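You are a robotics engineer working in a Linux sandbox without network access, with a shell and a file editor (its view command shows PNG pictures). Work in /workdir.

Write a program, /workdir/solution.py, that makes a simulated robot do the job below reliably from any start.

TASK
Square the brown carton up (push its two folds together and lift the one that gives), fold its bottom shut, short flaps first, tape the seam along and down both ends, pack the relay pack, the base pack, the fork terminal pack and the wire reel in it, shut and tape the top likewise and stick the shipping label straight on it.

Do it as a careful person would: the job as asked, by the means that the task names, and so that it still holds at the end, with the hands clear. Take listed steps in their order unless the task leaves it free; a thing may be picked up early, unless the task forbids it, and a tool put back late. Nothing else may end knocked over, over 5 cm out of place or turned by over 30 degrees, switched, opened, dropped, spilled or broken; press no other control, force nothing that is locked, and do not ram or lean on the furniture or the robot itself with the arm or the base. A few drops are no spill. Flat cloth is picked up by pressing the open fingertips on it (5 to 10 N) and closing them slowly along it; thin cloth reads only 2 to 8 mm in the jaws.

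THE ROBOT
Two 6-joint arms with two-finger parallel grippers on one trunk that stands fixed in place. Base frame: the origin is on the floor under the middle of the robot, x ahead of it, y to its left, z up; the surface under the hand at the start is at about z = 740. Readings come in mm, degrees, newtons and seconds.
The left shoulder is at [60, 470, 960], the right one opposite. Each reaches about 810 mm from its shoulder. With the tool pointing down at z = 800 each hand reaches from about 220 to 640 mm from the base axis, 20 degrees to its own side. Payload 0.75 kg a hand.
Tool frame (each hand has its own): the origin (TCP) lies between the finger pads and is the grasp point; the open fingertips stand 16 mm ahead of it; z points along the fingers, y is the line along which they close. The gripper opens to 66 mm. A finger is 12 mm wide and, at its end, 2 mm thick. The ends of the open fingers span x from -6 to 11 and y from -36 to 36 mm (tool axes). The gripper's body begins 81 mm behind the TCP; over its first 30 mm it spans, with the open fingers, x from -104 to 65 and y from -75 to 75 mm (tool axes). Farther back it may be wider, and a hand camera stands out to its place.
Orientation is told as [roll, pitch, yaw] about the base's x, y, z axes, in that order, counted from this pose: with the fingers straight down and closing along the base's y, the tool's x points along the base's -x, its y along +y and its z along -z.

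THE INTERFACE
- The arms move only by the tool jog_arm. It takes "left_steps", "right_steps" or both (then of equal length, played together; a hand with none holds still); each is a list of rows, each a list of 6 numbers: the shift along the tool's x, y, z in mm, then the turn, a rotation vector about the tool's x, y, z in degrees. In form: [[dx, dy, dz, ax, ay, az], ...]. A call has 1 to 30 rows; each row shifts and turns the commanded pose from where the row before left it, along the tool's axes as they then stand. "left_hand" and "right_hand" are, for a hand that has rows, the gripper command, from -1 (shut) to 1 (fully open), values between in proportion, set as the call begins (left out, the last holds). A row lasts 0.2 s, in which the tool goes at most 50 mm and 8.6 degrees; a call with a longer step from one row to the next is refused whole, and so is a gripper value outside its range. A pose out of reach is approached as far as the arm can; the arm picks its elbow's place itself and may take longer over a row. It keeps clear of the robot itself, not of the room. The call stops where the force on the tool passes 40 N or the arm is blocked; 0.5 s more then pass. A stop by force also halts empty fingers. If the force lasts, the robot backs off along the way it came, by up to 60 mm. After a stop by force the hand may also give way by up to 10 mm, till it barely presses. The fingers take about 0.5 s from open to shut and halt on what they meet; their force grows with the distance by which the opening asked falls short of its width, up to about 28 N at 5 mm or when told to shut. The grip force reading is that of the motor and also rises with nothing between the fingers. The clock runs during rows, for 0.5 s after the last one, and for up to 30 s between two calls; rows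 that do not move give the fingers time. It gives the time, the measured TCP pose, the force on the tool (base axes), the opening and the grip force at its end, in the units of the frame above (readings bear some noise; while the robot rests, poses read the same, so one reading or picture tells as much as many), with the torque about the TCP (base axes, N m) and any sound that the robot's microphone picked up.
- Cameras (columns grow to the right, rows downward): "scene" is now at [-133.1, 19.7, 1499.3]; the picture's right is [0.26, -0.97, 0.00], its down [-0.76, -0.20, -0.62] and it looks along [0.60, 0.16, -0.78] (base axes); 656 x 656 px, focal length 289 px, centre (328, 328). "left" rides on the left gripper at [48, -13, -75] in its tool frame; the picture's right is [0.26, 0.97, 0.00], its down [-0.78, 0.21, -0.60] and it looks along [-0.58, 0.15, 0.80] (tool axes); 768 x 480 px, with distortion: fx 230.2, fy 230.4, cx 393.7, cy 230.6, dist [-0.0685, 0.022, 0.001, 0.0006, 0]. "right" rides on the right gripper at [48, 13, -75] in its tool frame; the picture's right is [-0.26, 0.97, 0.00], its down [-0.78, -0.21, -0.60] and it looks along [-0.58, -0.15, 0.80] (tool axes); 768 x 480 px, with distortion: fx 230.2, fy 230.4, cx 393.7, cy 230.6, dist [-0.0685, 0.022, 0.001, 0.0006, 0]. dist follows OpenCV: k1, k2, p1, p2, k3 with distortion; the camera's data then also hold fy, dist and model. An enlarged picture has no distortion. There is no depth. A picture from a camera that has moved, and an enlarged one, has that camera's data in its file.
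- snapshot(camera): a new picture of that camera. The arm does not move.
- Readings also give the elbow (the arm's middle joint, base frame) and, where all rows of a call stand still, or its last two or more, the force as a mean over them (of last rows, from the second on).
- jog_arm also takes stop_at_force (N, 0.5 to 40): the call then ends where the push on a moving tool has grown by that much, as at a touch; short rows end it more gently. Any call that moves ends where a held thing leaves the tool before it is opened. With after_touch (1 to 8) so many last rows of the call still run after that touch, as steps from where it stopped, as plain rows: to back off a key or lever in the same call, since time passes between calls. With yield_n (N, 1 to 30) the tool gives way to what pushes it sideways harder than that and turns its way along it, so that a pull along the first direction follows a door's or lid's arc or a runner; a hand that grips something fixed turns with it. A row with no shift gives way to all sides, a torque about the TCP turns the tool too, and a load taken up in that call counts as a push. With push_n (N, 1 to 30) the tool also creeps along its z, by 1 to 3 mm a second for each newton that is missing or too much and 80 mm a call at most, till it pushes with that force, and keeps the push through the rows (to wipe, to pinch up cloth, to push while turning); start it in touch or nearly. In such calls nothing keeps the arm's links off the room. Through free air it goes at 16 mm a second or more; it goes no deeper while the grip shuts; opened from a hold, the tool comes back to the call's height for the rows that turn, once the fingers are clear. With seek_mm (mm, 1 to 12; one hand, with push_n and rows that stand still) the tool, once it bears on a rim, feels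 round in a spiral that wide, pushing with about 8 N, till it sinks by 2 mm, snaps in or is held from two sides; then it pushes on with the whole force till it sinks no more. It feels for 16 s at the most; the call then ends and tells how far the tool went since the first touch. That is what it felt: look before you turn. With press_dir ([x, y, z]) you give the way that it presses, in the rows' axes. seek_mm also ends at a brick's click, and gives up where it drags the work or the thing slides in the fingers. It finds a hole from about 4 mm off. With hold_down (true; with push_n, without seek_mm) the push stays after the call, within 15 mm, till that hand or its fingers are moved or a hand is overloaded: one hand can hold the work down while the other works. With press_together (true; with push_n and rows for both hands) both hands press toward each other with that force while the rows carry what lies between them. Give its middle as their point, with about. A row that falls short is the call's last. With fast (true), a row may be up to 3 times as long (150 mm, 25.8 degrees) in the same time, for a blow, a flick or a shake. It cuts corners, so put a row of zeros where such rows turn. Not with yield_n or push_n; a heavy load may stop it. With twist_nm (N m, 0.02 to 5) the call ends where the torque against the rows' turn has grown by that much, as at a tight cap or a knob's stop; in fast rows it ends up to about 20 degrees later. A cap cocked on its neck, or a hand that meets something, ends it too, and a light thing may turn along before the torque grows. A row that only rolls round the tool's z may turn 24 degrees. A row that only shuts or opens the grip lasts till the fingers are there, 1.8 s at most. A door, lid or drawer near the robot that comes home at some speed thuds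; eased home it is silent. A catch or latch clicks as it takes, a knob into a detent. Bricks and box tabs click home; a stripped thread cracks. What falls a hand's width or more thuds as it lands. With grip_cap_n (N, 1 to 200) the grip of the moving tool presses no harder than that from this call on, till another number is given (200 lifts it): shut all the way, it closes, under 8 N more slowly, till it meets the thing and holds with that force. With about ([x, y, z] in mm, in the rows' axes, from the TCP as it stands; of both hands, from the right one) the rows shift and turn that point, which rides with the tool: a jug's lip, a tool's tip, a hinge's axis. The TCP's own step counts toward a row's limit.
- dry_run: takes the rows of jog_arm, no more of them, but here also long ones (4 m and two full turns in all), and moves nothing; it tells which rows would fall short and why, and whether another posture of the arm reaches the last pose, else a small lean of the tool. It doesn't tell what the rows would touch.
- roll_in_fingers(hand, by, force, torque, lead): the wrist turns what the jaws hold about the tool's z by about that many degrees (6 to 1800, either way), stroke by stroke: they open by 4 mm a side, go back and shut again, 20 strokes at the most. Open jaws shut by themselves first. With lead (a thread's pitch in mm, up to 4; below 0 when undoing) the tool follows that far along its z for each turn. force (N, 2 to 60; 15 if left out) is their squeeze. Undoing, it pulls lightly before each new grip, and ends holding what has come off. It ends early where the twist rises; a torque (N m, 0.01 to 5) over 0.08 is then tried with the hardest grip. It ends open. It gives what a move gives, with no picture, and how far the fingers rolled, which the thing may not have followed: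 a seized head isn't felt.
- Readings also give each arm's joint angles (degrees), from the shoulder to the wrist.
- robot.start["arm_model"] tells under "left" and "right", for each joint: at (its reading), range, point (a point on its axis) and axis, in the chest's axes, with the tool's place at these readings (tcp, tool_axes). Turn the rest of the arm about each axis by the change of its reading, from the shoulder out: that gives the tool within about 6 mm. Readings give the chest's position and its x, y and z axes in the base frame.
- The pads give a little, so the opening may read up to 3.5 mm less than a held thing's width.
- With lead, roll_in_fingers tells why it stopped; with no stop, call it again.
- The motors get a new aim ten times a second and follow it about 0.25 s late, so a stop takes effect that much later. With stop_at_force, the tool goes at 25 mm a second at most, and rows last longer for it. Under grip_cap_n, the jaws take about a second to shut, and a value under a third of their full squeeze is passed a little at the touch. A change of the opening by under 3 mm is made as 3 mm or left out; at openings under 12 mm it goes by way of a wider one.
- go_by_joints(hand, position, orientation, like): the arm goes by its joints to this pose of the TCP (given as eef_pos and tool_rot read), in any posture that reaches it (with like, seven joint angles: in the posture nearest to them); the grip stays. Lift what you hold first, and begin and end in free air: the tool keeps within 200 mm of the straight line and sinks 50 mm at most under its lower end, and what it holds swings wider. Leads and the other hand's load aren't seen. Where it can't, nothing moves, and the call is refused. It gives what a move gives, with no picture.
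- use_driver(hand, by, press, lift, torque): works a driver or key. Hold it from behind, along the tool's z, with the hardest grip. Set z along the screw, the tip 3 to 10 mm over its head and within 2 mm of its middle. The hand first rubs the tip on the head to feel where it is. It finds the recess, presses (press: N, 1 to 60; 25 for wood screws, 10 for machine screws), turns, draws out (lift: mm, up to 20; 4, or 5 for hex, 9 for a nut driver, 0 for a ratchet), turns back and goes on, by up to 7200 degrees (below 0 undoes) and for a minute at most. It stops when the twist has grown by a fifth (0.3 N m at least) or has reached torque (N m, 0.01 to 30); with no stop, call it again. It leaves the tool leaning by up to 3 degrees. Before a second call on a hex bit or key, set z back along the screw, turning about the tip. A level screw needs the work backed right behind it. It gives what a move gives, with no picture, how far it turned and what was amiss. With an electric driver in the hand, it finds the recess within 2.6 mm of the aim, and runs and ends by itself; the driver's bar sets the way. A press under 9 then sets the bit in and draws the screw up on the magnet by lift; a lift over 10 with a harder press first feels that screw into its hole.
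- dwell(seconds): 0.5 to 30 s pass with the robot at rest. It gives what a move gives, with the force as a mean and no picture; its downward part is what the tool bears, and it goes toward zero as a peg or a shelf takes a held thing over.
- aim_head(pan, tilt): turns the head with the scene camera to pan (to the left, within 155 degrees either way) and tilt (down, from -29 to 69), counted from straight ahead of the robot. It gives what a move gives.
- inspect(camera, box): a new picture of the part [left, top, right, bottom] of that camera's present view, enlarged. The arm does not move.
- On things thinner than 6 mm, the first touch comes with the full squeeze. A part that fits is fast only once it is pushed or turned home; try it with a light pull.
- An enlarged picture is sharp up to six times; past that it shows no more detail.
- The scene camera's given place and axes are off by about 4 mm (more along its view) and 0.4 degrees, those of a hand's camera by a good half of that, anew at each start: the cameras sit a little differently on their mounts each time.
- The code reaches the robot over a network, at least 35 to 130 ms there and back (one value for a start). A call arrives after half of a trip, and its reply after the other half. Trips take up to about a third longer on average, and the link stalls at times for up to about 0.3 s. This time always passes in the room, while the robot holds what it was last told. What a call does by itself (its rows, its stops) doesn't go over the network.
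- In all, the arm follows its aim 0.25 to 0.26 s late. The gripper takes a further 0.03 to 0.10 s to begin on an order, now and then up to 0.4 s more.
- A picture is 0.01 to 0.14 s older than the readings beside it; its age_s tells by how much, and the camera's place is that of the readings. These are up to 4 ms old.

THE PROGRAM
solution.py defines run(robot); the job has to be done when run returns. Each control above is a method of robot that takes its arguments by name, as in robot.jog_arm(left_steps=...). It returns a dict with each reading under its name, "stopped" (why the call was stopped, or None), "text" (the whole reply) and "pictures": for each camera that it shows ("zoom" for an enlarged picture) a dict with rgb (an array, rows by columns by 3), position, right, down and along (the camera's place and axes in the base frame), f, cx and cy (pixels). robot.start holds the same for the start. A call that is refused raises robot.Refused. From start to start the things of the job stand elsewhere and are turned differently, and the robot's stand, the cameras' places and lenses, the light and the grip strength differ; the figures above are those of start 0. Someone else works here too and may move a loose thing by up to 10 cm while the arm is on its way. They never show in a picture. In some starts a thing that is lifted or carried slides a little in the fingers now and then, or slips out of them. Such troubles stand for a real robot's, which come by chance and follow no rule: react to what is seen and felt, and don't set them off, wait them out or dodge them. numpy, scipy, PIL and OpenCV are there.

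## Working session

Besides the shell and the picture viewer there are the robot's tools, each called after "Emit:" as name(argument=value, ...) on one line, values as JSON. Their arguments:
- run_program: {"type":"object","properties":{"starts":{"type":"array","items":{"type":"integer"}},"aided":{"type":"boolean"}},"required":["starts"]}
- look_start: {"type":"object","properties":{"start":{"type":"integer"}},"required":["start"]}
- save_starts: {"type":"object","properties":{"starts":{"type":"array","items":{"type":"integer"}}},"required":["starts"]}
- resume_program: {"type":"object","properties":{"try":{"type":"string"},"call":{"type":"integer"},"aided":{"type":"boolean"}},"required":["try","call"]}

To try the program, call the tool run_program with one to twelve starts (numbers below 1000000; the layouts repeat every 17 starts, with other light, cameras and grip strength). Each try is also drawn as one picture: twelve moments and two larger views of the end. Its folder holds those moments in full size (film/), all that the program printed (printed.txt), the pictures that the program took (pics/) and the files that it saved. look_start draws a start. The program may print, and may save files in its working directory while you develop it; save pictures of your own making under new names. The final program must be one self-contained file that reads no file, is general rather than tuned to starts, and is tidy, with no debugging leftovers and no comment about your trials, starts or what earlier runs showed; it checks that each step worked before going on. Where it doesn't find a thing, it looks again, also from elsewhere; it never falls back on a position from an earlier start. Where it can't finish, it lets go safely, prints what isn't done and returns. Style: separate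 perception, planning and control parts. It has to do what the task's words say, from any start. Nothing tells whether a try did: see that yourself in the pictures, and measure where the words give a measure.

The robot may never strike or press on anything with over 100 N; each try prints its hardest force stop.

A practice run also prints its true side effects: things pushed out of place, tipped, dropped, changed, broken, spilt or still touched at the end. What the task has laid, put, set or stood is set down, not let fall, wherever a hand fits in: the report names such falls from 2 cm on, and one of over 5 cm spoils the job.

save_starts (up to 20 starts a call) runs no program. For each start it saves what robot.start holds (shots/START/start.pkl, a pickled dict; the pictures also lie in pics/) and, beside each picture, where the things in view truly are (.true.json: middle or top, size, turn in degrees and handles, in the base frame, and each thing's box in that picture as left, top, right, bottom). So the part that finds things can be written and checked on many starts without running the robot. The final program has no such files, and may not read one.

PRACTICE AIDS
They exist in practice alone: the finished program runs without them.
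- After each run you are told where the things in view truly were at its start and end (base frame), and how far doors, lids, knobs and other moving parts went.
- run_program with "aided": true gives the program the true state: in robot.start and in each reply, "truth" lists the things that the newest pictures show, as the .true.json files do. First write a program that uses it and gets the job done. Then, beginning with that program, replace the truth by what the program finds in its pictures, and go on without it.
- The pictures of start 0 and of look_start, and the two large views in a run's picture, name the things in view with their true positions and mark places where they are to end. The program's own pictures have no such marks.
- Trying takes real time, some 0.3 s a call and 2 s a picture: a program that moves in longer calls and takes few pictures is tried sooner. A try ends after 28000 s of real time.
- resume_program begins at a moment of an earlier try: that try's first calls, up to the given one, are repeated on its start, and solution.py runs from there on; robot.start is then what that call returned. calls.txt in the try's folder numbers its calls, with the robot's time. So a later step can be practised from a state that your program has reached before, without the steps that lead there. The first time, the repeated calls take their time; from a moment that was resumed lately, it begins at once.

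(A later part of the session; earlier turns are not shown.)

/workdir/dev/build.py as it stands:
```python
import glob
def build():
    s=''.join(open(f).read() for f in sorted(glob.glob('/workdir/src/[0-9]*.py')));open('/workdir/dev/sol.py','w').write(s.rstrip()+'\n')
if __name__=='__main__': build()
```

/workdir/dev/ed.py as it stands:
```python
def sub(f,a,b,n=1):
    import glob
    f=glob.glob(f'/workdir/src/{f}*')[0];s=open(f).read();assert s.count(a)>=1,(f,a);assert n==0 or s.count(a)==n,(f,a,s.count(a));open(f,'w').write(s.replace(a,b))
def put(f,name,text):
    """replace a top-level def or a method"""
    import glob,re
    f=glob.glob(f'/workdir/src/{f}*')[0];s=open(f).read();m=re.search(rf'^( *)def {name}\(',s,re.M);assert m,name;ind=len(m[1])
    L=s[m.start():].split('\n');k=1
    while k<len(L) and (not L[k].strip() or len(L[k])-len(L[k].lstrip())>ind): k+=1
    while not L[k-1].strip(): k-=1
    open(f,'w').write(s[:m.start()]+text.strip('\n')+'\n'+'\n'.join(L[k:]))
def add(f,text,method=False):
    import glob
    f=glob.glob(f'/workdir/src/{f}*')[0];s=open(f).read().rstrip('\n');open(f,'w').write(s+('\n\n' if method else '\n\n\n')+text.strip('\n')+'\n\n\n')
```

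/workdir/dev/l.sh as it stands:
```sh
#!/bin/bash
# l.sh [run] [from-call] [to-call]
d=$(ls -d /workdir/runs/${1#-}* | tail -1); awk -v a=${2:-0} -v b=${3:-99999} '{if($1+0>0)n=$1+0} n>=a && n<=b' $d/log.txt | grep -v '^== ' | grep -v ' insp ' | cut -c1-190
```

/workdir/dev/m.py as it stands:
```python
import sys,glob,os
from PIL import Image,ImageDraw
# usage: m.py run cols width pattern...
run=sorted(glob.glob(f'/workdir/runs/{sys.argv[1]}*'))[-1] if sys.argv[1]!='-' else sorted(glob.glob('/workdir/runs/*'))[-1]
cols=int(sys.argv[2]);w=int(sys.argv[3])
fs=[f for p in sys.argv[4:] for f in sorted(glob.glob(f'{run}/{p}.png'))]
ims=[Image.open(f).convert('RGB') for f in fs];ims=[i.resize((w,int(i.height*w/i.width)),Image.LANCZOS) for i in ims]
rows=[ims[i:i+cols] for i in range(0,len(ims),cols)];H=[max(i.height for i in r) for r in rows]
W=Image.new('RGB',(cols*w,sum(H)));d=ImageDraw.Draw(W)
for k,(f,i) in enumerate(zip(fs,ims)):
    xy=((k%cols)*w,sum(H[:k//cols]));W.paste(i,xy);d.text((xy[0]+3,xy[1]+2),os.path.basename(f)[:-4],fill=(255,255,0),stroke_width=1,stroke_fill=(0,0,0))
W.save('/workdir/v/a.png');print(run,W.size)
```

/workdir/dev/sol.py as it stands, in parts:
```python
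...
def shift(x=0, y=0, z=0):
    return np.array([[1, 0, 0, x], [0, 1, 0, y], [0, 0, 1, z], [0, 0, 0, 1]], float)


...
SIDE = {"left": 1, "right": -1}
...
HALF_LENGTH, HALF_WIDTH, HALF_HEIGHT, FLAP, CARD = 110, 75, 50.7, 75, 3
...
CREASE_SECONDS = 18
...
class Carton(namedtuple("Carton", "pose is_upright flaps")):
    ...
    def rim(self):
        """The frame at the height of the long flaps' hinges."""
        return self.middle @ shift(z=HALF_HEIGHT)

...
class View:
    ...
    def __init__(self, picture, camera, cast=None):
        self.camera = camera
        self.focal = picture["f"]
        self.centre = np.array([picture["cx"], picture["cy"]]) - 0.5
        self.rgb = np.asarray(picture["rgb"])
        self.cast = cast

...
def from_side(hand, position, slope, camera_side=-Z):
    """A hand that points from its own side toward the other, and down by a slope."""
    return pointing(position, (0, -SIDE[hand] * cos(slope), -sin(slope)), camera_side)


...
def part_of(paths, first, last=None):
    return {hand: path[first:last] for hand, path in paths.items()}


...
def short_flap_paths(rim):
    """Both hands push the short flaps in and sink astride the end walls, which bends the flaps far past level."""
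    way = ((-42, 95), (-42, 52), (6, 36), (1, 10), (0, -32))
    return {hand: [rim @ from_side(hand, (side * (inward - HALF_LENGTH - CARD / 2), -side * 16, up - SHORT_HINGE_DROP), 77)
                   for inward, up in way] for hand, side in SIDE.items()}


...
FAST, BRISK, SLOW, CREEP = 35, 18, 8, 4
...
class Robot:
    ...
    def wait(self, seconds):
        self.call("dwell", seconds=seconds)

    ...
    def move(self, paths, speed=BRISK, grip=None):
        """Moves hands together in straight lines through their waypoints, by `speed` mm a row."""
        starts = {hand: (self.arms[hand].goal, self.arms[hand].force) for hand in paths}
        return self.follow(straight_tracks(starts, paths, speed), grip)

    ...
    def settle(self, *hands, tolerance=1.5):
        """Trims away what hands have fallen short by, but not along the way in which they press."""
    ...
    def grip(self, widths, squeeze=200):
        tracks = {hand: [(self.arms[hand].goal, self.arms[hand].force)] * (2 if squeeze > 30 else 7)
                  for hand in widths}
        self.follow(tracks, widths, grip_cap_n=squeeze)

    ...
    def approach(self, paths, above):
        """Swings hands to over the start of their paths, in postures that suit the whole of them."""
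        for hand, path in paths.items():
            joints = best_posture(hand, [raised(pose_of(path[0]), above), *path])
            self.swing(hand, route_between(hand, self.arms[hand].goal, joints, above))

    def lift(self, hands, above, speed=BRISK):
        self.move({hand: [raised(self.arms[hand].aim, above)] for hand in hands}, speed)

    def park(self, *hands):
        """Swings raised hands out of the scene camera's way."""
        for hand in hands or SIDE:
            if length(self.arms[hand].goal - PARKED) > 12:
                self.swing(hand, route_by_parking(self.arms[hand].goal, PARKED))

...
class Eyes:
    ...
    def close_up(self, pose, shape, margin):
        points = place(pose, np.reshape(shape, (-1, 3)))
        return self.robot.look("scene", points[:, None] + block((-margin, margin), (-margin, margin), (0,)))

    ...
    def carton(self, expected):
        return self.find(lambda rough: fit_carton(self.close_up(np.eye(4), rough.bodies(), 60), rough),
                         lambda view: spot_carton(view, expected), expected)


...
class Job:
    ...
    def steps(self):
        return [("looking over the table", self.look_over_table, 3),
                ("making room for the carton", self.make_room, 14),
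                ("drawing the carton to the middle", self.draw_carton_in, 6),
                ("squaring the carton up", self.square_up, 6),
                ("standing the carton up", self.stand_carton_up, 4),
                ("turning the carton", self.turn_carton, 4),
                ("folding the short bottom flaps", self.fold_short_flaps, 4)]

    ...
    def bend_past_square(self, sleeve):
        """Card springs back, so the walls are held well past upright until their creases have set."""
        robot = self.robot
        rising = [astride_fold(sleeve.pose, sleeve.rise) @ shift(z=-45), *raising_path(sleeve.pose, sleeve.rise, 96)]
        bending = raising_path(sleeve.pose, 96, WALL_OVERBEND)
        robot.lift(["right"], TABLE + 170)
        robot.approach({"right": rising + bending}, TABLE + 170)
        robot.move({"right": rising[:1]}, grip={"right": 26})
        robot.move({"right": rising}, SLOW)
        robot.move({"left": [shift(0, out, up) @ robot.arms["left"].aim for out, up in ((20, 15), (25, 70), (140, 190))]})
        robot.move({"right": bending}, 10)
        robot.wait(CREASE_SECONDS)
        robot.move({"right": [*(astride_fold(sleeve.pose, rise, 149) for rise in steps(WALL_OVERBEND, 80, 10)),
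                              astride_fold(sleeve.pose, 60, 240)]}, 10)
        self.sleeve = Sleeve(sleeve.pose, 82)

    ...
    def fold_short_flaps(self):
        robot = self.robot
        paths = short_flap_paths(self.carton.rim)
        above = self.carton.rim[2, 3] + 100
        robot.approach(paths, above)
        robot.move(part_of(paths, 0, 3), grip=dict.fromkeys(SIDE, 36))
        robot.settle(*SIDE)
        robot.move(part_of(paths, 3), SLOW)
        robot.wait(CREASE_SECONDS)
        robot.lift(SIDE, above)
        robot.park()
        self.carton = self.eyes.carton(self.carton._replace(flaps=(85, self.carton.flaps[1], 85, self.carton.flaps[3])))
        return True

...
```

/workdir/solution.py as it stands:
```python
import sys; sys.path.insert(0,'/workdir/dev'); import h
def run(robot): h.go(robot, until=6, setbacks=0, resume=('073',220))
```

View /workdir/v/a.png

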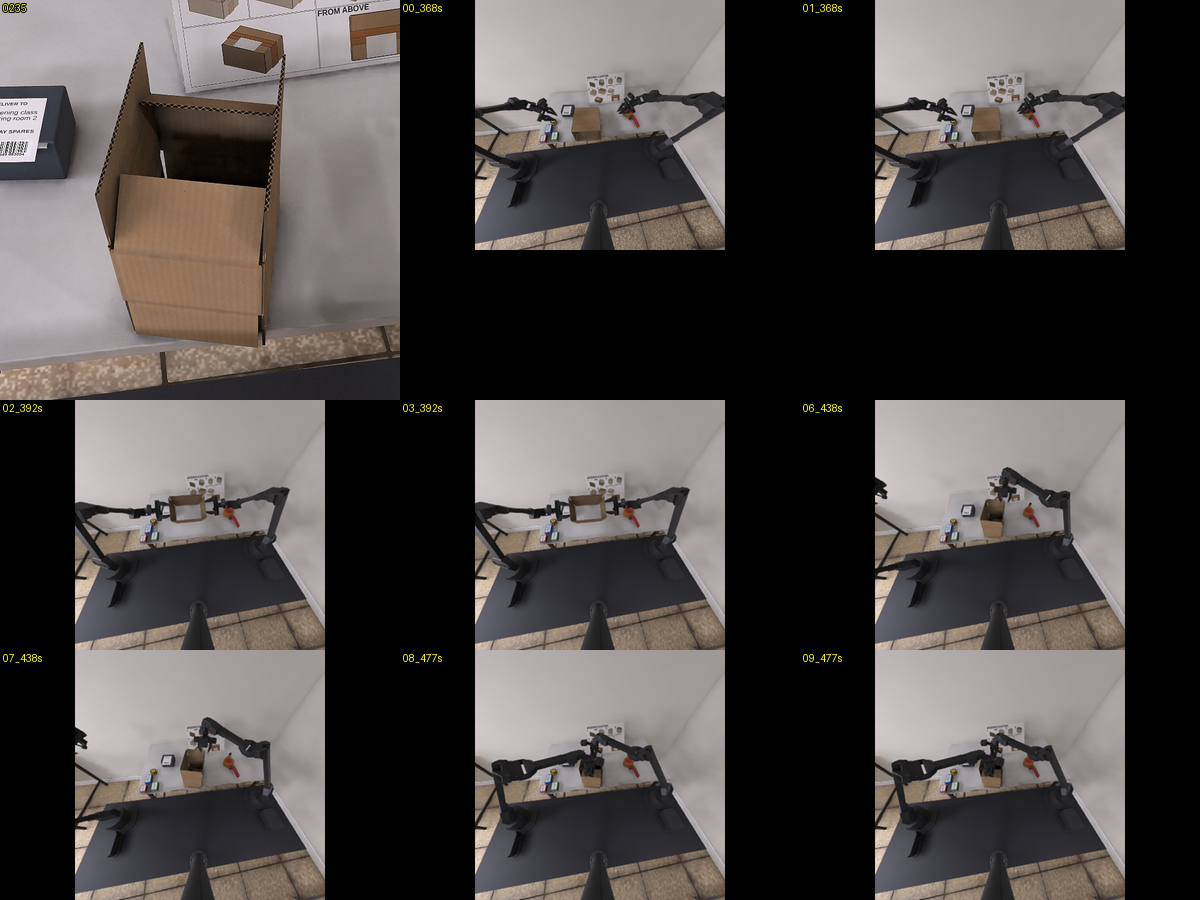

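```bash
cd /workdir; python3 - <<'E'
from PIL import Image
i=Image.open('runs/074_start10/film/08_477s.png');print(i.size)
E
```

```text
(640, 400)
```

```bash
cd /workdir; cat > /tmp/e.py <<'E'
import sys;sys.path.insert(0,'dev')
from ed import *
sub('44','((-42, 95), (-42, 52), (6, 36), (1, 10), (0, -32))','((-52, 95), (-52, 56), (4, 42), (2, 10), (4, -32))')
sub('60','''        robot.move(part_of(paths, 0, 3), grip=dict.fromkeys(SIDE, 36))
        robot.settle(*SIDE)
        robot.move(part_of(paths, 3), SLOW)
''','''        robot.move(part_of(paths, 0, 2), grip=dict.fromkeys(SIDE, 60))
        robot.move(part_of(paths, 2), SLOW)
        robot.grip(dict.fromkeys(SIDE, 21), 12)
''')
E
python3 /tmp/e.py; python3 dev/build.py; sed -i 's/self.centre/self.centre/' dev/h.py
```

```text
(no output)
```

Emit:
resume_program(try="073_start10", call=220, aided=true)

```text
start 10: the program ran to its end; ended at 485 s after 10 calls; force stops 1, the hardest at 47 N; side effects: spares carton right is still touched; spares carton left is still touched; spares carton left bottom is still touched; spares carton right bottom is still touched; spares carton front bottom is still touched; picture: runs/075_start10/film.png
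truly, at the start (base frame, mm): brown carton middle [475.0, -16.0, 742.0], turned -96.0 degrees; relay pack middle [403.0, 147.0, 759.0], turned -83.0 degrees; brown carton inside top [430.0, -11.0, 818.0], turned -96.0 degrees; base pack middle [348.0, 294.0, 757.0], turned -166.0 degrees; fork terminal pack middle [436.0, 254.0, 755.0], turned -13.0 degrees; wire reel middle [490.0, 353.0, 758.0], turned 61.0 degrees; shipping label middle [575.0, 216.0, 815.0], turned -96.0 degrees; brown carton front bottom flap middle [386.0, -6.0, 742.0], turned to 0.0 degrees (shut 90.0, open 0.0); brown carton left bottom flap middle [394.0, 28.0, 748.0], turned to 0.0 degrees (shut 90.0, open 0.0); brown carton back bottom flap middle [371.0, -156.0, 751.0], turned to 0.0 degrees (shut 90.0, open 0.0); brown carton left wall middle [479.0, 19.0, 748.0], turned to 2.0 degrees (shut 90.0, open 0.0); brown carton back wall middle [459.0, -165.0, 751.0], turned to 178.0 degrees (shut 90.0, open 0.0); label feeder middle [601.0, 214.0, 777.0], turned -96.0 degrees; brown carton left top flap middle [563.0, 10.0, 748.0], turned to 0.0 degrees (shut 90.0, open 0.0); brown carton front top flap middle [563.0, -25.0, 742.0], turned to 0.0 degrees (shut 90.0, open 0.0); brown carton back top flap middle [547.0, -174.0, 751.0], turned to 0.0 degrees (shut 90.0, open 0.0)
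truly, at the end (base frame, mm): brown carton middle [325.0, 24.0, 1040.0], turned -54.0 degrees; relay pack middle [403.0, 382.0, 759.0], turned -90.0 degrees; brown carton inside top [394.0, 63.0, 1080.0], turned -54.0 degrees; base pack middle [321.0, 319.0, 757.0], turned -90.0 degrees; fork terminal pack middle [313.0, 413.0, 755.0], turned -90.0 degrees; wire reel middle [490.0, 353.0, 758.0], turned 61.0 degrees; shipping label middle [575.0, 216.0, 815.0], turned -96.0 degrees; brown carton right bottom flap middle [445.0, -11.0, 1023.0], turned to 172.0 degrees (shut 90.0, open 0.0); brown carton left bottom flap middle [334.0, 144.0, 1072.0], turned to 146.7 degrees (shut 90.0, open 0.0); brown carton right wall middle [447.0, -13.0, 1013.0], turned to 94.4 degrees (shut 90.0, open 0.0); brown carton left wall middle [318.0, 162.0, 1063.0], turned to 94.4 degrees (shut 90.0, open 0.0); brown carton right top flap middle [433.0, -1.0, 930.0], turned to -0.0 degrees (shut 90.0, open 0.0); brown carton left top flap middle [303.0, 175.0, 980.0], turned to 0.2 degrees (shut 90.0, open 0.0); brown carton back bottom flap middle [456.0, 112.0, 1122.0], turned to 0.1 degrees (shut 90.0, open 0.0); brown carton back wall middle [440.0, 125.0, 1035.0], turned to 85.6 degrees (shut 90.0, open 0.0); brown carton front bottom flap middle [330.0, 3.0, 1126.0], turned to -19.3 degrees (shut 90.0, open 0.0)
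truly, parts that move: brown carton front bottom flap turns from 90 (shut) to 0 (open) degrees: 0 at the start, -19.9 to 0.7 on the way, -19.3 at the end; brown carton left bottom flap turns from 90 (shut) to 0 (open) degrees: 0 at the start, 0 to 148.1 on the way, 146.7 at the end; brown carton back bottom flap turns from 90 (shut) to 0 (open) degrees: 0 at the start, 0 to 0.3 on the way, 0.1 at the end; brown carton left wall turns from 90 (shut) to 0 (open) degrees: 2 at the start, 2 to 94.4 on the way, 94.4 at the end; brown carton back wall turns from 90 (shut) to 0 (open) degrees: 178 at the start, 85.6 to 178 on the way, 85.6 at the end; brown carton left top flap turns from 90 (shut) to 0 (open) degrees: 0 at the start, 0 to 0.2 on the way, 0.2 at the end; brown carton front top flap turns from 90 (shut) to 0 (open) degrees: 0 at the start, -0.4 to 0 on the way, -0.4 at the end; brown carton back top flap turns from 90 (shut) to 0 (open) degrees: 0 at the start, 0 to 1.2 on the way, 1.2 at the end
setback 230 a hand met something in its way fold_short_flaps:1524 park:1272 swing:1234
GAVE UP folding the short bottom flaps 
6:220, end 230 32s
```

```bash
cd /workdir; dev/l.sh -; python3 dev/m.py - 1 500 'v/*'
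```

```text
223 t450 jog_ fold_short_flaps:1519  l[213 -15 231] o60 r[537 -68 236] o60 C[ 358 -111  866] y-14 t90 kw=88 lw=88
224 t455 jog_ fold_short_flaps:1520  l[269 -33 148] o60 r[482 -51 149] o60 C[ 358 -111  866] y-14 t90 kw=87 lb=126 lw=87 rb=128
225 t458 jog_ fold_short_flaps:1521  l[272 -32 147] o21 r[483 -50 149] o21 C[ 363 -112  866] y-16 t90 kw=91 lb=148 lw=91 rb=147 stopped in row 2 (left hand): the held thing left the tool; th
226 t461 jog_ fold_short_flaps:1521  l[271 -30 148] o21 r[483 -48 151] o21 C[ 362 -110  867] y-15 t90 kw=91 lb=147 lw=91 rb=147
227 t479 dwel fold_short_flaps:1522  C[ 362 -110  869] y-15 t90 kw=91 lb=147 lw=91 rb=147
228 t481 jog_ fold_short_flaps:1523  l[270 -29 209] o21 r[481 -49 212] o21 C[ 360 -108  925] y-16 t88 kw=91 lb=146 lw=91 rb=148 stopped in row 4 (right hand): the held thing left the tool; t
229 t483 jog_ fold_short_flaps:1523  l[269 -27 292] o21 r[480 -51 295] o21 C[ 359 -106 1003] y-17 t85 kw=91 lb=146 lw=91 rb=149
230 t485 go_b fold_short_flaps:1524  C[ 324   25 1041] y-54 t93 fb=-20 kw=94 lb=147 lw=94 rb=172 stopped (left hand): the force on the tool passed its limit at 47 N (the readings are from af
SETBACK a hand met something in its wayTraceback (most recent call last):
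    fh = fp.fileno()
         ^^^^^^^^^
AttributeError: '_idat' object has no attribute 'fileno'

During handling of the above exception, another exception occurred:

Traceback (most recent call last):
  File "/workdir/dev/m.py", line 12, in <module>
    W.save('/workdir/v/a.png');print(run,W.size)
    ~~~~~~^^^^^^^^^^^^^^^^^^^^
ValueError: cannot write empty image
```

```bash
cd /workdir; ls runs/046*/ dev; for r in 034 046; do echo == $r; cat runs/$r*/solution.py 2>/dev/null | cut -c1-260; done
```

```text
dev:
__pycache__
build.py
cal.py
d.py
ed.py
fit0.py
fit1.py
g1.py
g2.py
h.py
k.py
l.sh
lib.py
m.py
sol.py
staged.pkl
t.py
t1.py
tf.py
tp.py
ts.py

runs/046_start10/:
calls.txt
film
film.png
log.pkl
pics
printed.txt
solution.py
t0.pkl
t0.png
t1.pkl
t1.png
== 034
import sys; sys.path.insert(0,'/workdir/dev')
from lib import *
def run(robot):
    b=resumed(robot,'033',83)
    try:
        go=lambda L,**kw:go2(b,L,**kw)
        S=SF(b);sg={'left':-1,'right':1};print(S[:3,3])
        def L(y,z,t,x=15): return {'left':S@tip((x,y,z),axes((0,cs(t)[0],-cs(t)[1]),x=(0,0,-1)))}
        go([L(-15,186,22),L(14,186,18)],v=6,tag='over')
        go([L(14,166,18)],v=6,tag='press')
        go([{'right':T((-10,-30,90))@b.cmd['right']}]);b.zoom(A(385,-50,880),450,'a0')
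        b.move(right=T((350,-420,1050),DOWN));b.pic('right')
        t=b.truth['red tape gun'];G=T(t['centre'],rz(t['yaw']))
        H0=T((-46,-17,-8),DOWN);H=T((-46,-17,-8),ry(-39)@DOWN)
        b.move(right=[G@T((0,0,90))@H0,G@H0],grip={'right':55},v=15)
        b.move(grip={'right':0},wait=6,grip_cap_n=14)
        b.move(right=G@T((0,0,260))@H0,v=10)
        b.move(grip={'right':0},wait=3,grip_cap_n=200);print(b.n)
        d=S[:3,0]
        for x,z in ((-150,120),(-122,120),(-122,188),(0,188),(122,188),(122,120)):
            print(x,z,[(phi,round(margin(q[0])) if (q:=ik('right',gunpose(ap(S,(x,0,z)),d,phi)@H)) else None) for phi in (-60,-40,-20,0,20,40,60,80)])
        M=gunpose(ap(S,(-100,120,260)),d,0)@H
        b.play({'right':jpath('right',b.q('right'),ik('right',M)[0])});b.show('up');b.zoom(A(385,-100,980),700,'a1');b.carton();print(b.n,b.truth['red tape gun'])
    finally: b.save()
== 046
import sys; sys.path.insert(0,'/workdir/dev')
from tp import *
def run(robot):
    b=resumed(robot,'044',130)
    try:
        S,g,st,L,flip=setup(b)
        for x,z,p in ((115,178,-80),(115,168,-80),(100,162,-80),(85,162,-80),(85,145,-80),(85,130,-74),(85,115,-68),(85,100,-62),(85,85,-56)): b.move(right=g(x,z,p,2),v=6,w=3);st(f'{x} {z}')
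        b.zoom(ap(S,(60,0,170)),400,'t0')
        for p in (-48,-40,-32,-24): b.move(right=g(100,90,p,2),v=6,w=3);st(f'{p}')
        for x,z,y in ((170,130,0),(160,250,150)): b.move(right=g(x,z,-40,y),v=8,w=3);st(f'{x} {z}')
        b.zoom(ap(S,(60,0,170)),400,'t1')
    finally: b.save()
```

```bash
cd /workdir; cat dev/tp.py | cut -c1-300; for r in 042 043 044; do echo == $r; cat runs/$r*/solution.py 2>/dev/null | tail -n +4| cut -c1-260; done; cut -c1-170 runs/044*/printed.txt | head -30; cut -c1-170 runs/046*/printed.txt | head -20; python3 dev/m.py 046 2 500 't0' 't1'
```

```text
from lib import *
def setup(b):
    S=SF(b);d=S[:3,0];H=T((-54.9,-16.5,-15.7),rv((10,-29.2,-4.9))@DOWN)
    def g(x,z,phi,y=0):
        q=ik('right',gunpose(ap(S,(x,y,z)),d,phi)@H)[0]
        return fk('right',q-A(0,1.3,1.2,0,0,0))
    def st(tag):
        t=b.truth['red tape gun'];G=b.at('right')@inv(H);L=inv(S)@G;fl=[b.truth[f'brown carton {n} bottom flap']['now'] for n in ('front','back')]
        c=ap(inv(S),t['centre']);v=c-ap(inv(S),t['handles'][0]);ph=math.degrees(math.atan2(v[0],-v[2]))+10.5
        print(b.n,tag,'rol',ap(L,ROLLER),'true x',round(c[0]+141.5*cs(ph)[1]+52*cs(ph)[0]),'phi',round(math.degrees(math.atan2(L[0,0],-L[2,0]))),round(ph),'w',100*L[[0,2],2],'F',np.round(b.f('right')@S[:3,:3]),'M',round(float(np.array(b.r['right_moment'])@S[:3,1]),2),'o',b.r['right_opening'],'S',ap(
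    def L(y,z,t,x=15): return S@tip((x,y,z),axes((0,cs(t)[0],-cs(t)[1]),x=(0,0,-1)))
    def flip(M,n=14):
        M0=b.cmd['right'];q0=best_q('right',M0,b.q('right'));q1=ik('right',M)[1 if q0[4]>0 else 0];r=ap(inv(H),ROLLER);P=[]
        for t in np.linspace(0,1,n+1)[1:]:
            q=q0+(q1-q0)*t;want=ap(M0,r)*(1-t)+ap(M,r)*t
            for _ in range(5):
                f=lambda q:ap(fk('right',q),r);J=np.column_stack([(f(q+np.eye(6)[i]*.1)-f(q))*10 for i in range(3)]);q[:3]+=np.linalg.solve(J,want-f(q))
            P.append(fk('right',q))
        b.play({'right':P});print(b.q('right'),q1)
    return S,g,st,L,flip
== 042
    n=124 if robot.start['clock']>290 else 116
    b=resumed(robot,'040',n)
    try:
        S,g,st,L,flip=setup(b);x=0 if n==124 else -72
        for k,z in enumerate((205,225,250,290)):
            b.move(right=g(x,z,-55,-6),v=8);st('up')
            if k>1: b.pic('left',f't{k}')
        b.zoom(ap(S,(-30,0,200)),330,'t9')
    finally: b.save()
== 043
    n=124 if robot.start['clock']>290 else 116
    b=resumed(robot,'040',n)
    try:
        S,g,st,L,flip=setup(b);x=0 if n==124 else -72
        for k,z in enumerate((205,225,250,290)):
            b.move(right=g(x,z,-55,-6),v=8);st('up')
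            if k>1: b.pic('left',f't{k}')
        b.zoom(ap(S,(-30,0,200)),330,'t9')
    finally: b.save()
== 044
    b=resumed(robot,'040',118)
    try:
        S,g,st,L,flip=setup(b)
        b.move(left=[L(-42,170,28)],v=8)
        for x in (-72,-55,-40,-25,-10,5,20,40,60,80,100): b.move(right=g(x,176,-55,0),v=8,w=3);st(f'{x}')
        b.zoom(ap(S,(0,0,200)),400,'t1')
    finally: b.save()
120 -72 rol [-74.3  -7.3 190.5] true x -75 phi -56 -57 w [-0.3 -2.4] F [1. 3. 4.] M 0.41 o 19.6 S [ 0.2 -1.6] 90.4
  ! 121 ['heard: rip']
121 -55 rol [-60.5  -5.9 190.4] true x -60 phi -56 -57 w [-0.2 -2.3] F [-3.  8.  1.] M 0.56 o 19.6 S [ 0.2 -1.6] 90.4
  ! 122 ['heard: rip']
122 -40 rol [-46.4  -5.9 190.5] true x -45 phi -56 -57 w [-0.1 -2.5] F [-2.  8.  0.] M 0.66 o 19.6 S [ 0.2 -1.6] 90.4
  ! 123 ['heard: rip']
123 -25 rol [-30.9  -5.7 190.3] true x -32 phi -56 -58 w [-0.2 -2.5] F [-3.  7.  2.] M 0.65 o 19.6 S [ 0.2 -1.6] 90.4
  ! 124 ['heard: rip']
124 -10 rol [-15.5  -5.2 190.4] true x -14 phi -56 -57 w [-0.1 -2.4] F [-5.  8.  2.] M 0.72 o 19.6 S [ 0.2 -1.6] 90.4
125 5 rol [ -0.7  -5.9 190.1] true x 1 phi -56 -57 w [-0.2 -2.5] F [-4.  6.  2.] M 0.7 o 19.6 S [ 0.2 -1.6] 90.4
  ! 126 ['heard: rip']
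126 20 rol [ 14.1  -5.7 190.1] true x 15 phi -56 -57 w [-0.1 -2.4] F [-4.  8.  2.] M 0.64 o 19.6 S [ 0.2 -1.6] 90.4
  ! 127 ['heard: rip']
127 40 rol [ 33.9  -5.9 190.5] true x 35 phi -56 -57 w [-0.1 -2.5] F [-5.  7.  2.] M 0.72 o 19.6 S [ 0.2 -1.6] 90.4
  ! 128 ['heard: rip']
128 60 rol [ 53.9  -5.  190. ] true x 54 phi -56 -57 w [ 0.3 -1.9] F [-6.  8.  2.] M 0.71 o 19.6 S [ 0.4 -2. ] 90.4
  ! 129 ['heard: rip']
129 80 rol [ 74.6  -5.  189.8] true x 75 phi -56 -57 w [ 0.1 -1.9] F [-6.  7.  2.] M 0.68 o 19.6 S [ 0.4 -2. ] 90.4
  ! 130 ['heard: rip']
130 100 rol [ 93.6  -6.2 189.9] true x 94 phi -56 -57 w [ 0.1 -2. ] F [-7.  7.  2.] M 0.76 o 19.6 S [ 0.4 -2. ] 90.4
131 115 178 rol [123.5  -3.1 180.5] true x 124 phi -79 -81 w [-1.6 -0.6] F [-4.  7.  1.] M 0.07 o 19.6 S [0. 0.] 90.4
132 115 168 rol [122.9  -1.9 162.7] true x 126 phi -78 -76 w [-1.1  0.1] F [-3.  4. -1.] M -0.35 o 19.1 S [0. 0.] 90.4
  ! 133 ['heard: rip']
133 100 162 rol [120.9  -4.3 155. ] true x 126 phi -78 -75 w [-2.9 -0.5] F [ 8. -3. -3.] M -0.51 o 19.1 S [0. 0.] 90.4
134 85 162 rol [120.8  -6.1 145.8] true x 126 phi -78 -75 w [-6.1  0.7] F [ 14.  -8. -10.] M -0.66 o 19.3 S [0. 0.] 90.4
135 85 145 rol [120.7  -8.7 141.5] true x 125 phi -77 -74 w [-6.2 -1.7] F [ 8. -0.  0.] M -0.85 o 19.3 S [0. 0.] 90.4
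136 85 130 rol [119.5  -7.7 117.7] true x 126 phi -73 -69 w [-5.8 -0.1] F [14. -9. -9.] M -0.52 o 19.3 S [0. 0.] 90.4
137 85 115 rol [119.   -7.1 105.5] true x 126 phi -66 -63 w [-5.5 -0.5] F [13. -8. -8.] M -0.41 o 19.3 S [-0.5 -0.2] 90.3
138 85 100 rol [118.4  -7.   91.2] true x 129 phi -60 -57 w [-5.4 -0.4] F [12. -9. -7.] M -0.44 o 19.3 S [-0.5 -0.2] 90.3
139 85 85 rol [115.6  -4.9  72.4] true x 126 phi -54 -50 w [-3.8 -0.4] F [ 13. -10.  -8.] M -0.58 o 19.3 S [-1.1  0. ] 90.3
142 -48 rol [126.6  -2.9  75.1] true x 139 phi -46 -43 w [-3.1  0.6] F [  9.  -8. -11.] M -0.52 o 19.3 S [-1.8 -2. ] 90.3
143 -40 rol [139.2  -4.4  77.3] true x 155 phi -38 -34 w [-5.3  0.2] F [ 14. -10.  -8.] M -0.44 o 19.3 S [-2.7 -3.5] 90.3
144 -32 rol [136.3  -5.4  81.4] true x 150 phi -30 -27 w [-5.  -0.1] F [12. -9. -7.] M -0.35 o 19.3 S [-18.9  -6.9] 90.3
145 -24 rol [134.5  -6.9  86.5] true x 149 phi -23 -19 w [-4.8 -0.9] F [11. -9. -4.] M -0.3 o 19.3 S [-25.8  -7.4] 90.3
  ! 146 ['heard: snap']
146 170 130 rol [174.5  -4.2 125.7] true x 188 phi -38 -35 w [ 0.3 -0.7] F [-7. 10. -5.] M -0.3 o 19.3 S [-26.1  -7. ] 90.3
147 160 250 rol [167.1 144.8 243.1] true x 183 phi -38 -35 w [ 1.4 -0. ] F [ 6. -6. -3.] M -0.25 o 19.3 S [-26.1  -7. ] 90.3
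/workdir/runs/046_start10 (1000, 500)
```

View /workdir/v/a.png

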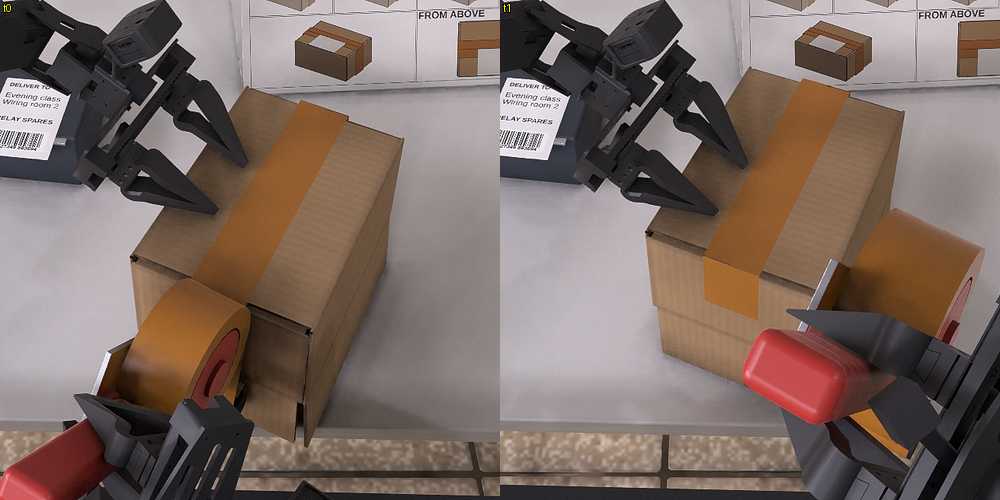

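```bash
cd /workdir
cat > /tmp/e.py <<'E'
import sys;sys.path.insert(0,'dev')
from ed import *
sub('60','''        robot.wait(CREASE_SECONDS)
        robot.lift(SIDE, above)
''','''        robot.wait(CREASE_SECONDS)
        robot.grip(dict.fromkeys(SIDE, 60))
        robot.lift(SIDE, above)
''')
add('44','''
def long_flap_paths(rim):
    """Both hands fold the long flaps; the left one reaches across the seam and comes down on both."""
    start = ((-75, 95, 30), (-70, 28, 30), (-20, 48, 30))
    ways = {"left": (*start, (25, 52, 25), (45, 52, 20), (92, 46, 18), (92, 8, 18)),
            "right": (*start, (28, 42, 40), (44, 2, 50), (44, 2, 50), (44, 2, 50))}
    return {hand: [rim @ from_side(hand, (-20, SIDE[hand] * (HALF_WIDTH + CARD / 2 - inward), up), slope)
                   for inward, up, slope in way] for hand, way in ways.items()}
''')
add('60','''
    def fold_long_flaps(self):
        robot = self.robot
        paths = long_flap_paths(self.carton.rim)
        above = self.carton.rim[2, 3] + 85
        robot.approach(paths, above)
        robot.move(part_of(paths, 0, 2), grip={"left": 50, "right": 10})
        robot.move(part_of(paths, 2), SLOW)
        robot.move({"right": [shift(0, -30, 90) @ paths["right"][-1]]})
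        robot.park("right")
        self.eyes.close_up(self.carton.rim, 0 * Z, 150)
        return True
''',True)
sub('60','''self.fold_short_flaps, 4)]''','''self.fold_short_flaps, 4),
                ("folding the long bottom flaps", self.fold_long_flaps, 4)]''')
E
python3 /tmp/e.py; python3 dev/build.py; cat > solution.py <<'E'
import sys; sys.path.insert(0,'/workdir/dev'); import h
def run(robot): h.go(robot, until=7, setbacks=0, resume=('073',220))
E
```

```text
(no output)
```

Emit:
resume_program(try="073_start10", call=220, aided=true)

```text
start 10: the program ran to its end; ended at 511 s after 23 calls; force stops 0; side effects: spares carton back bottom is still touched; picture: runs/076_start10/film.png
truly, at the start (base frame, mm): brown carton middle [475.0, -16.0, 742.0], turned -96.0 degrees; relay pack middle [403.0, 147.0, 759.0], turned -83.0 degrees; brown carton inside top [430.0, -11.0, 818.0], turned -96.0 degrees; base pack middle [348.0, 294.0, 757.0], turned -166.0 degrees; fork terminal pack middle [436.0, 254.0, 755.0], turned -13.0 degrees; wire reel middle [490.0, 353.0, 758.0], turned 61.0 degrees; shipping label middle [575.0, 216.0, 815.0], turned -96.0 degrees; brown carton front bottom flap middle [386.0, -6.0, 742.0], turned to 0.0 degrees (shut 90.0, open 0.0); brown carton left bottom flap middle [394.0, 28.0, 748.0], turned to 0.0 degrees (shut 90.0, open 0.0); brown carton back bottom flap middle [371.0, -156.0, 751.0], turned to 0.0 degrees (shut 90.0, open 0.0); brown carton left wall middle [479.0, 19.0, 748.0], turned to 2.0 degrees (shut 90.0, open 0.0); brown carton back wall middle [459.0, -165.0, 751.0], turned to 178.0 degrees (shut 90.0, open 0.0); label feeder middle [601.0, 214.0, 777.0], turned -96.0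 degrees; brown carton left top flap middle [563.0, 10.0, 748.0], turned to 0.0 degrees (shut 90.0, open 0.0); brown carton front top flap middle [563.0, -25.0, 742.0], turned to 0.0 degrees (shut 90.0, open 0.0); brown carton back top flap middle [547.0, -174.0, 751.0], turned to 0.0 degrees (shut 90.0, open 0.0)
truly, at the end (base frame, mm): brown carton middle [371.0, -66.0, 866.0], turned -13.0 degrees; relay pack middle [403.0, 382.0, 759.0], turned -90.0 degrees; base pack middle [321.0, 319.0, 757.0], turned -90.0 degrees; fork terminal pack middle [313.0, 413.0, 755.0], turned -90.0 degrees; wire reel middle [490.0, 353.0, 758.0], turned 61.0 degrees; shipping label middle [575.0, 216.0, 815.0], turned -96.0 degrees; brown carton front bottom flap middle [372.0, -65.0, 955.0], turned to 1.5 degrees (shut 90.0, open 0.0); brown carton left bottom flap middle [320.0, 23.0, 913.0], turned to 90.0 degrees (shut 90.0, open 0.0); brown carton back bottom flap middle [404.0, 45.0, 917.0], turned to 90.3 degrees (shut 90.0, open 0.0); brown carton right bottom flap middle [464.0, -8.0, 913.0], turned to 90.7 degrees (shut 90.0, open 0.0); brown carton left wall middle [284.0, 34.0, 866.0], turned to 87.4 degrees (shut 90.0, open 0.0); brown carton back wall middle [413.0, 82.0, 866.0], turned to 92.6 degrees (shut 90.0, open 0.0); brown carton right wall middle [501.0, -18.0, 866.0], turned to 87.4 degrees (shut 90.0, open 0.0); brown carton front top flap middle [372.0, -65.0, 778.0], turned to 1.9 degrees (shut 90.0, open 0.0); brown carton left top flap middle [284.0, 34.0, 782.0], turned to 0.2 degrees (shut 90.0, open 0.0); brown carton back top flap middle [413.0, 82.0, 778.0], turned to -0.7 degrees (shut 90.0, open 0.0)
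truly, parts that move: brown carton front bottom flap turns from 90 (shut) to 0 (open) degrees: 0 at the start, -1.2 to 1.5 on the way, 1.5 at the end; brown carton left bottom flap turns from 90 (shut) to 0 (open) degrees: 0 at the start, 0 to 147 on the way, 90 at the end; brown carton back bottom flap turns from 90 (shut) to 0 (open) degrees: 0 at the start, -1.4 to 90.3 on the way, 90.3 at the end; brown carton left wall turns from 90 (shut) to 0 (open) degrees: 2 at the start, 2 to 90.2 on the way, 87.4 at the end; brown carton back wall turns from 90 (shut) to 0 (open) degrees: 178 at the start, 89.8 to 178 on the way, 92.6 at the end; brown carton left top flap turns from 90 (shut) to 0 (open) degrees: 0 at the start, 0 to 0.2 on the way, 0.2 at the end; brown carton front top flap turns from 90 (shut) to 0 (open) degrees: 0 at the start, -0.4 to 1.9 on the way, 1.9 at the end; brown carton back top flap turns from 90 (shut) to 0 (open) degrees: 0 at the start, -0.7 to 1.2 on the way, -0.7 at the end
DONE
6:220, 7:234, end 243 61s
```

```bash
cd /workdir; dev/l.sh -; python3 dev/m.py - 2 500 'v/*'
```

```text
223 t450 jog_ fold_short_flaps:1529  l[213 -15 230] o60 r[538 -67 230] o60 C[ 358 -111  866] y-14 t90 kw=88 lw=88
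224 t454 jog_ fold_short_flaps:1530  l[270 -32 148] o60 r[484 -51 148] o60 C[ 357 -111  866] y-15 t90 fb=-1 kb=-1 kw=88 lb=126 lw=88 rb=131
225 t458 jog_ fold_short_flaps:1531  l[270 -32 147] o22 r[482 -50 147] o21 C[ 359 -111  866] y-16 t90 fb=-1 kb=-1 kw=90 lb=146 lw=90 rb=150 stopped in row 2 (right hand): the held thing left
226 t460 jog_ fold_short_flaps:1531  l[270 -31 147] o21 r[482 -49 149] o21 C[ 359 -111  867] y-16 t90 fb=-1 kb=-1 kw=90 lb=147 lw=90 rb=150
227 t479 dwel fold_short_flaps:1532  C[ 360 -111  871] y-16 t90 fb=-1 kb=-1 kw=90 lb=147 lw=90 rb=150
228 t480 jog_ fold_short_flaps:1533  l[271 -32 152] o60 r[485 -48 154] o60 C[ 362 -110  866] y-16 t90 fb=-1 kb=-1 kw=90 lb=123 lw=90 rb=124
229 t483 jog_ fold_short_flaps:1534  l[267 -28 293] o60 r[482 -53 297] o60 C[ 359 -110  866] y-17 t90 fb=-1 kb=-1 kw=90 lb=89 lw=90 rb=91
   fit carton [377.  -38.4 -16.9  89.   85.1  -0.9  85.2  -2.4] 0.94 0.98
237 t497 jog_ fold_long_flaps:1560  l[400 108 205] o50 r[ 315 -173  205] o11 C[ 359 -110  866] y-17 t90 fb=-1 ft=1 kb=-1 kw=90 lb=89 lw=90 rb=91
238 t504 jog_ fold_long_flaps:1561  l[364 -45 211] o50 r[350 -66 178] o11 C[372 -64 866] y-13 t90 fb=2 kb=85 kw=87 lb=89 lw=87 rb=91
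239 t505 jog_ fold_long_flaps:1561  l[363 -45 209] o50 r[350 -67 177] o10 C[372 -65 866] y-13 t90 fb=2 kb=90 kw=87 lb=90 lw=87 rb=91
240 t508 jog_ fold_long_flaps:1562  r[349 -94 267] o11 C[371 -66 866] y-13 t90 fb=2 ft=2 kb=90 kw=87 lb=90 lw=87 rb=91
/workdir/runs/076_start10 (1000, 500)
```

View /workdir/v/a.png

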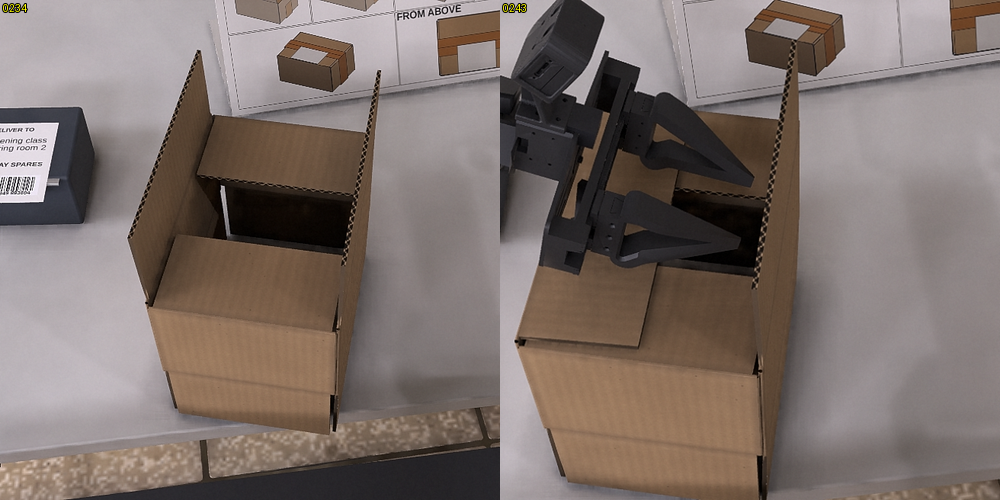

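```bash
cd /workdir; cat runs/033*/solution.py | tail -n +4| cut -c1-300; cut -c1-200 runs/033*/printed.txt | head -24;  cut -c1-200 runs/034*/printed.txt | head -6; grep -n "def tip" -A2 dev/lib.py
```

```text
    b=resumed(robot,'029',71)
    try:
        go=lambda L,**kw:go2(b,L,**kw)
        S=SF(b);sg={'left':-1,'right':1};print(S[:3,3])
        def P(h,y,z,t): s=sg[h];return {h:S@tip((15,s*y,z),axes((0,-s*cs(t)[0],-cs(t)[1]),x=(0,0,-1)))}
        def lg(h,a,r,t): return P(h,79-r*cs(a)[1],186+r*cs(a)[0],t)
        def N(y,z,t):
            R=axes((0,-cs(t)[0],-cs(t)[1]),x=(1,0,0));return {'right':S@tip(A(15,y,z)+34*A(0,cs(t)[1],-cs(t)[0]),R)}
        def ng(a,r,t): return N(79-r*cs(a)[1],184+r*cs(a)[0],t)
        go([lg('left',-25,150,45)|ng(-25,130,70),P('left',100,195,25)|ng(-25,70,55),P('left',76,195,25)|ng(-2,52,50)],grip={'right':66,'left':55})
        go([ng(a,50+a*.1,50+a*.2)|P('left',np.interp(a,(0,20,45,90),(76,60,62,76)),195,25) for a in (0,10,20,30,45,60,75,90)],v=8,tag='r90')
        go([N(14,166,68)|P('left',100,200,25),N(14,164,68)|lg('left',-20,75,25),N(14,164,68)|lg('left',-2,64,25)],v=12,tag='swap');b.zoom(A(385,-50,880),450,'a0')
        for aa in ((0,10),(20,),(30,),(45,),(60,75,90)): go([lg('left',a,64-a*.15,25+a*.15)|N(np.interp(a,(0,30,50,90),(14,2,2,12)),164,68) for a in aa],v=8,tag=f'{aa[-1]}')
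        b.zoom(A(385,-50,880),450,'a1');print(b.n)
    finally: b.save()
[378.  -53.5 740. ]
   carton C[342.0, -126.0, 866.0] y-25.0 t90 fbf=1 ftf=1 kbf=0 ktf=0 kw=92 lbf=86 lw=88 rbf=89 rw=88
#74 r90 t218 l p[410.4  42.6 928.9] e[  8.5   7.5 -12.9] re[1.6 0.6 1.6] F[5.  1.1 0.4] o55.4
#74 r90 t218 r p[ 342.8 -103.1  925.8] e[ 2.3 -3.5 -0.3] re[-0.   0.1 -0.4] F[ -6.2 -12.8   8.4] o65.5
   carton C[349.0, -121.0, 866.0] y-24.0 t90 fbf=90 ftf=-2 kbf=0 ktf=4 kw=91 lbf=90 lw=89 rbf=90 rw=89
#75 swap t221 l p[414.8  52.3 978.9] e[ 10.7  12.5 -17.8] re[1.6 1.  1.6] F[-5.3  8.2 -1.9] o55.4
#75 swap t221 r p[348.8 -89.1 923.1] e[ 5.8  5.1 17. ] re[ 2.1 -1.4 -0.5] F[-3.2 -7.3 19.7] o66.0
   carton C[355.0, -107.0, 866.0] y-24.0 t91 fbf=90 ftf=-9 kbf=6 kw=91 lbf=90 ltf=1 lw=89 rbf=90 rw=89
#78 10 t223 l p[415.4  45.1 979.9] e[ 16.8  17.3 -14.8] re[1.2 0.8 2.4] F[-5.9 10.2 -0.7] o55.4
#78 10 t223 r p[349.4 -87.5 923. ] e[ 4.8  3.  16.9] re[ 1.9 -1.3 -0.4] F[-10.  -14.5  19.3] o65.8
   carton C[356.0, -106.0, 865.0] y-24.0 t91 fbf=90 ftf=-10 kbf=13 kw=91 lbf=90 ltf=1 lw=89 rbf=90 rw=89
#79 20 t224 l p[412.7  36.7 980.4] e[ 18.4  18.2 -10.4] re[0.9 0.4 2.3] F[-6.7 13.4  1.3] o55.4
#79 20 t224 r p[350.8 -85.1 922.5] e[ 4.5  1.8 16.4] re[ 1.7 -1.1 -0.4] F[ -9.1 -14.5  18.1] o65.8
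   carton C[357.0, -103.0, 865.0] y-24.0 t91 fbf=90 ftf=-12 kbf=23 kw=91 lbf=90 ltf=1 lw=89 rbf=90 rw=89
#80 30 t224 l p[409.5  29.  976.3] e[18.9 18.8 -9.1] re[0.7 0.5 2.6] F[-7.5 13.4  2.4] o55.4
#80 30 t224 r p[351.8 -83.1 922.3] e[ 3.8  0.1 16.2] re[ 1.5 -1.  -0.4] F[-10.4 -16.6  19.7] o65.3
   carton C[358.0, -101.0, 865.0] y-24.0 t91 fbf=90 ftf=-13 kbf=34 kw=91 lbf=90 ltf=1 lw=89 rbf=90 rw=89
#81 45 t225 l p[404.7  18.  967.3] e[18.7 17.9 -7.6] re[0.6 0.4 2.4] F[-3.6 11.7  3.5] o55.2
#81 45 t225 r p[351.9 -83.1 922.3] e[ 3.9  0.1 16.2] re[ 1.4 -1.  -0.4] F[-10.3 -16.4  19.5] o65.3
   carton C[358.0, -101.0, 865.0] y-24.0 t91 fbf=90 ftf=-13 kbf=50 kw=91 lbf=90 ltf=1 lw=89 rbf=90 rw=89
#82 90 t227 l p[381.1 -10.9 936.4] e[-0.3 -0.9  0.4] re[-0.7  0.2  0.5] F[-3.8  2.7  6.6] o55.4
#82 90 t227 r p[351.2 -83.4 921.7] e[ 7.4  8.9 15.6] re[ 2.2 -1.5 -0.7] F[ 1.9  2.3 17.3] o66.0
   carton C[358.0, -101.0, 865.0] y-24.0 t91 fbf=90 ftf=-13 kbf=90 ktf=19 kw=91 lbf=90 lw=89 rbf=90 rw=89
83
[391. -32. 740.]
#84 over t229 l p[385.  -14.8 932.8] e[7.2 9.9 1.9] re[0.  0.3 0.9] F[-13.   17.8  12.3] o53.8
   carton C[357.0, -104.0, 865.0] y-24.0 t91 fbf=90 ftf=-11 kbf=90 ktf=18 kw=91 lbf=91 lw=89 rbf=91 rw=89
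#85 press t231 l p[386.3 -16.8 931.8] e[ 8.5  7.9 20.9] re[-1.8  0.6  0.8] F[-16.   22.2  23. ] o53.8
   carton C[357.0, -105.0, 865.0] y-24.0 t91 fbf=91 ftf=-10 kbf=91 ktf=16 kw=91 lbf=102 lw=89 rbf=99 rw=89
   carton C[353.0, -116.0, 866.0] y-25.0 t90 fbf=90 kbf=90 ktf=9 kw=91 lbf=92 ltf=1 lw=89 rbf=92 rw=89
161:def tip(p,R): return T(np.asarray(p,float)-R[:,2]*16,R)
162-def resumed(robot,run,call):
163-    import glob
```

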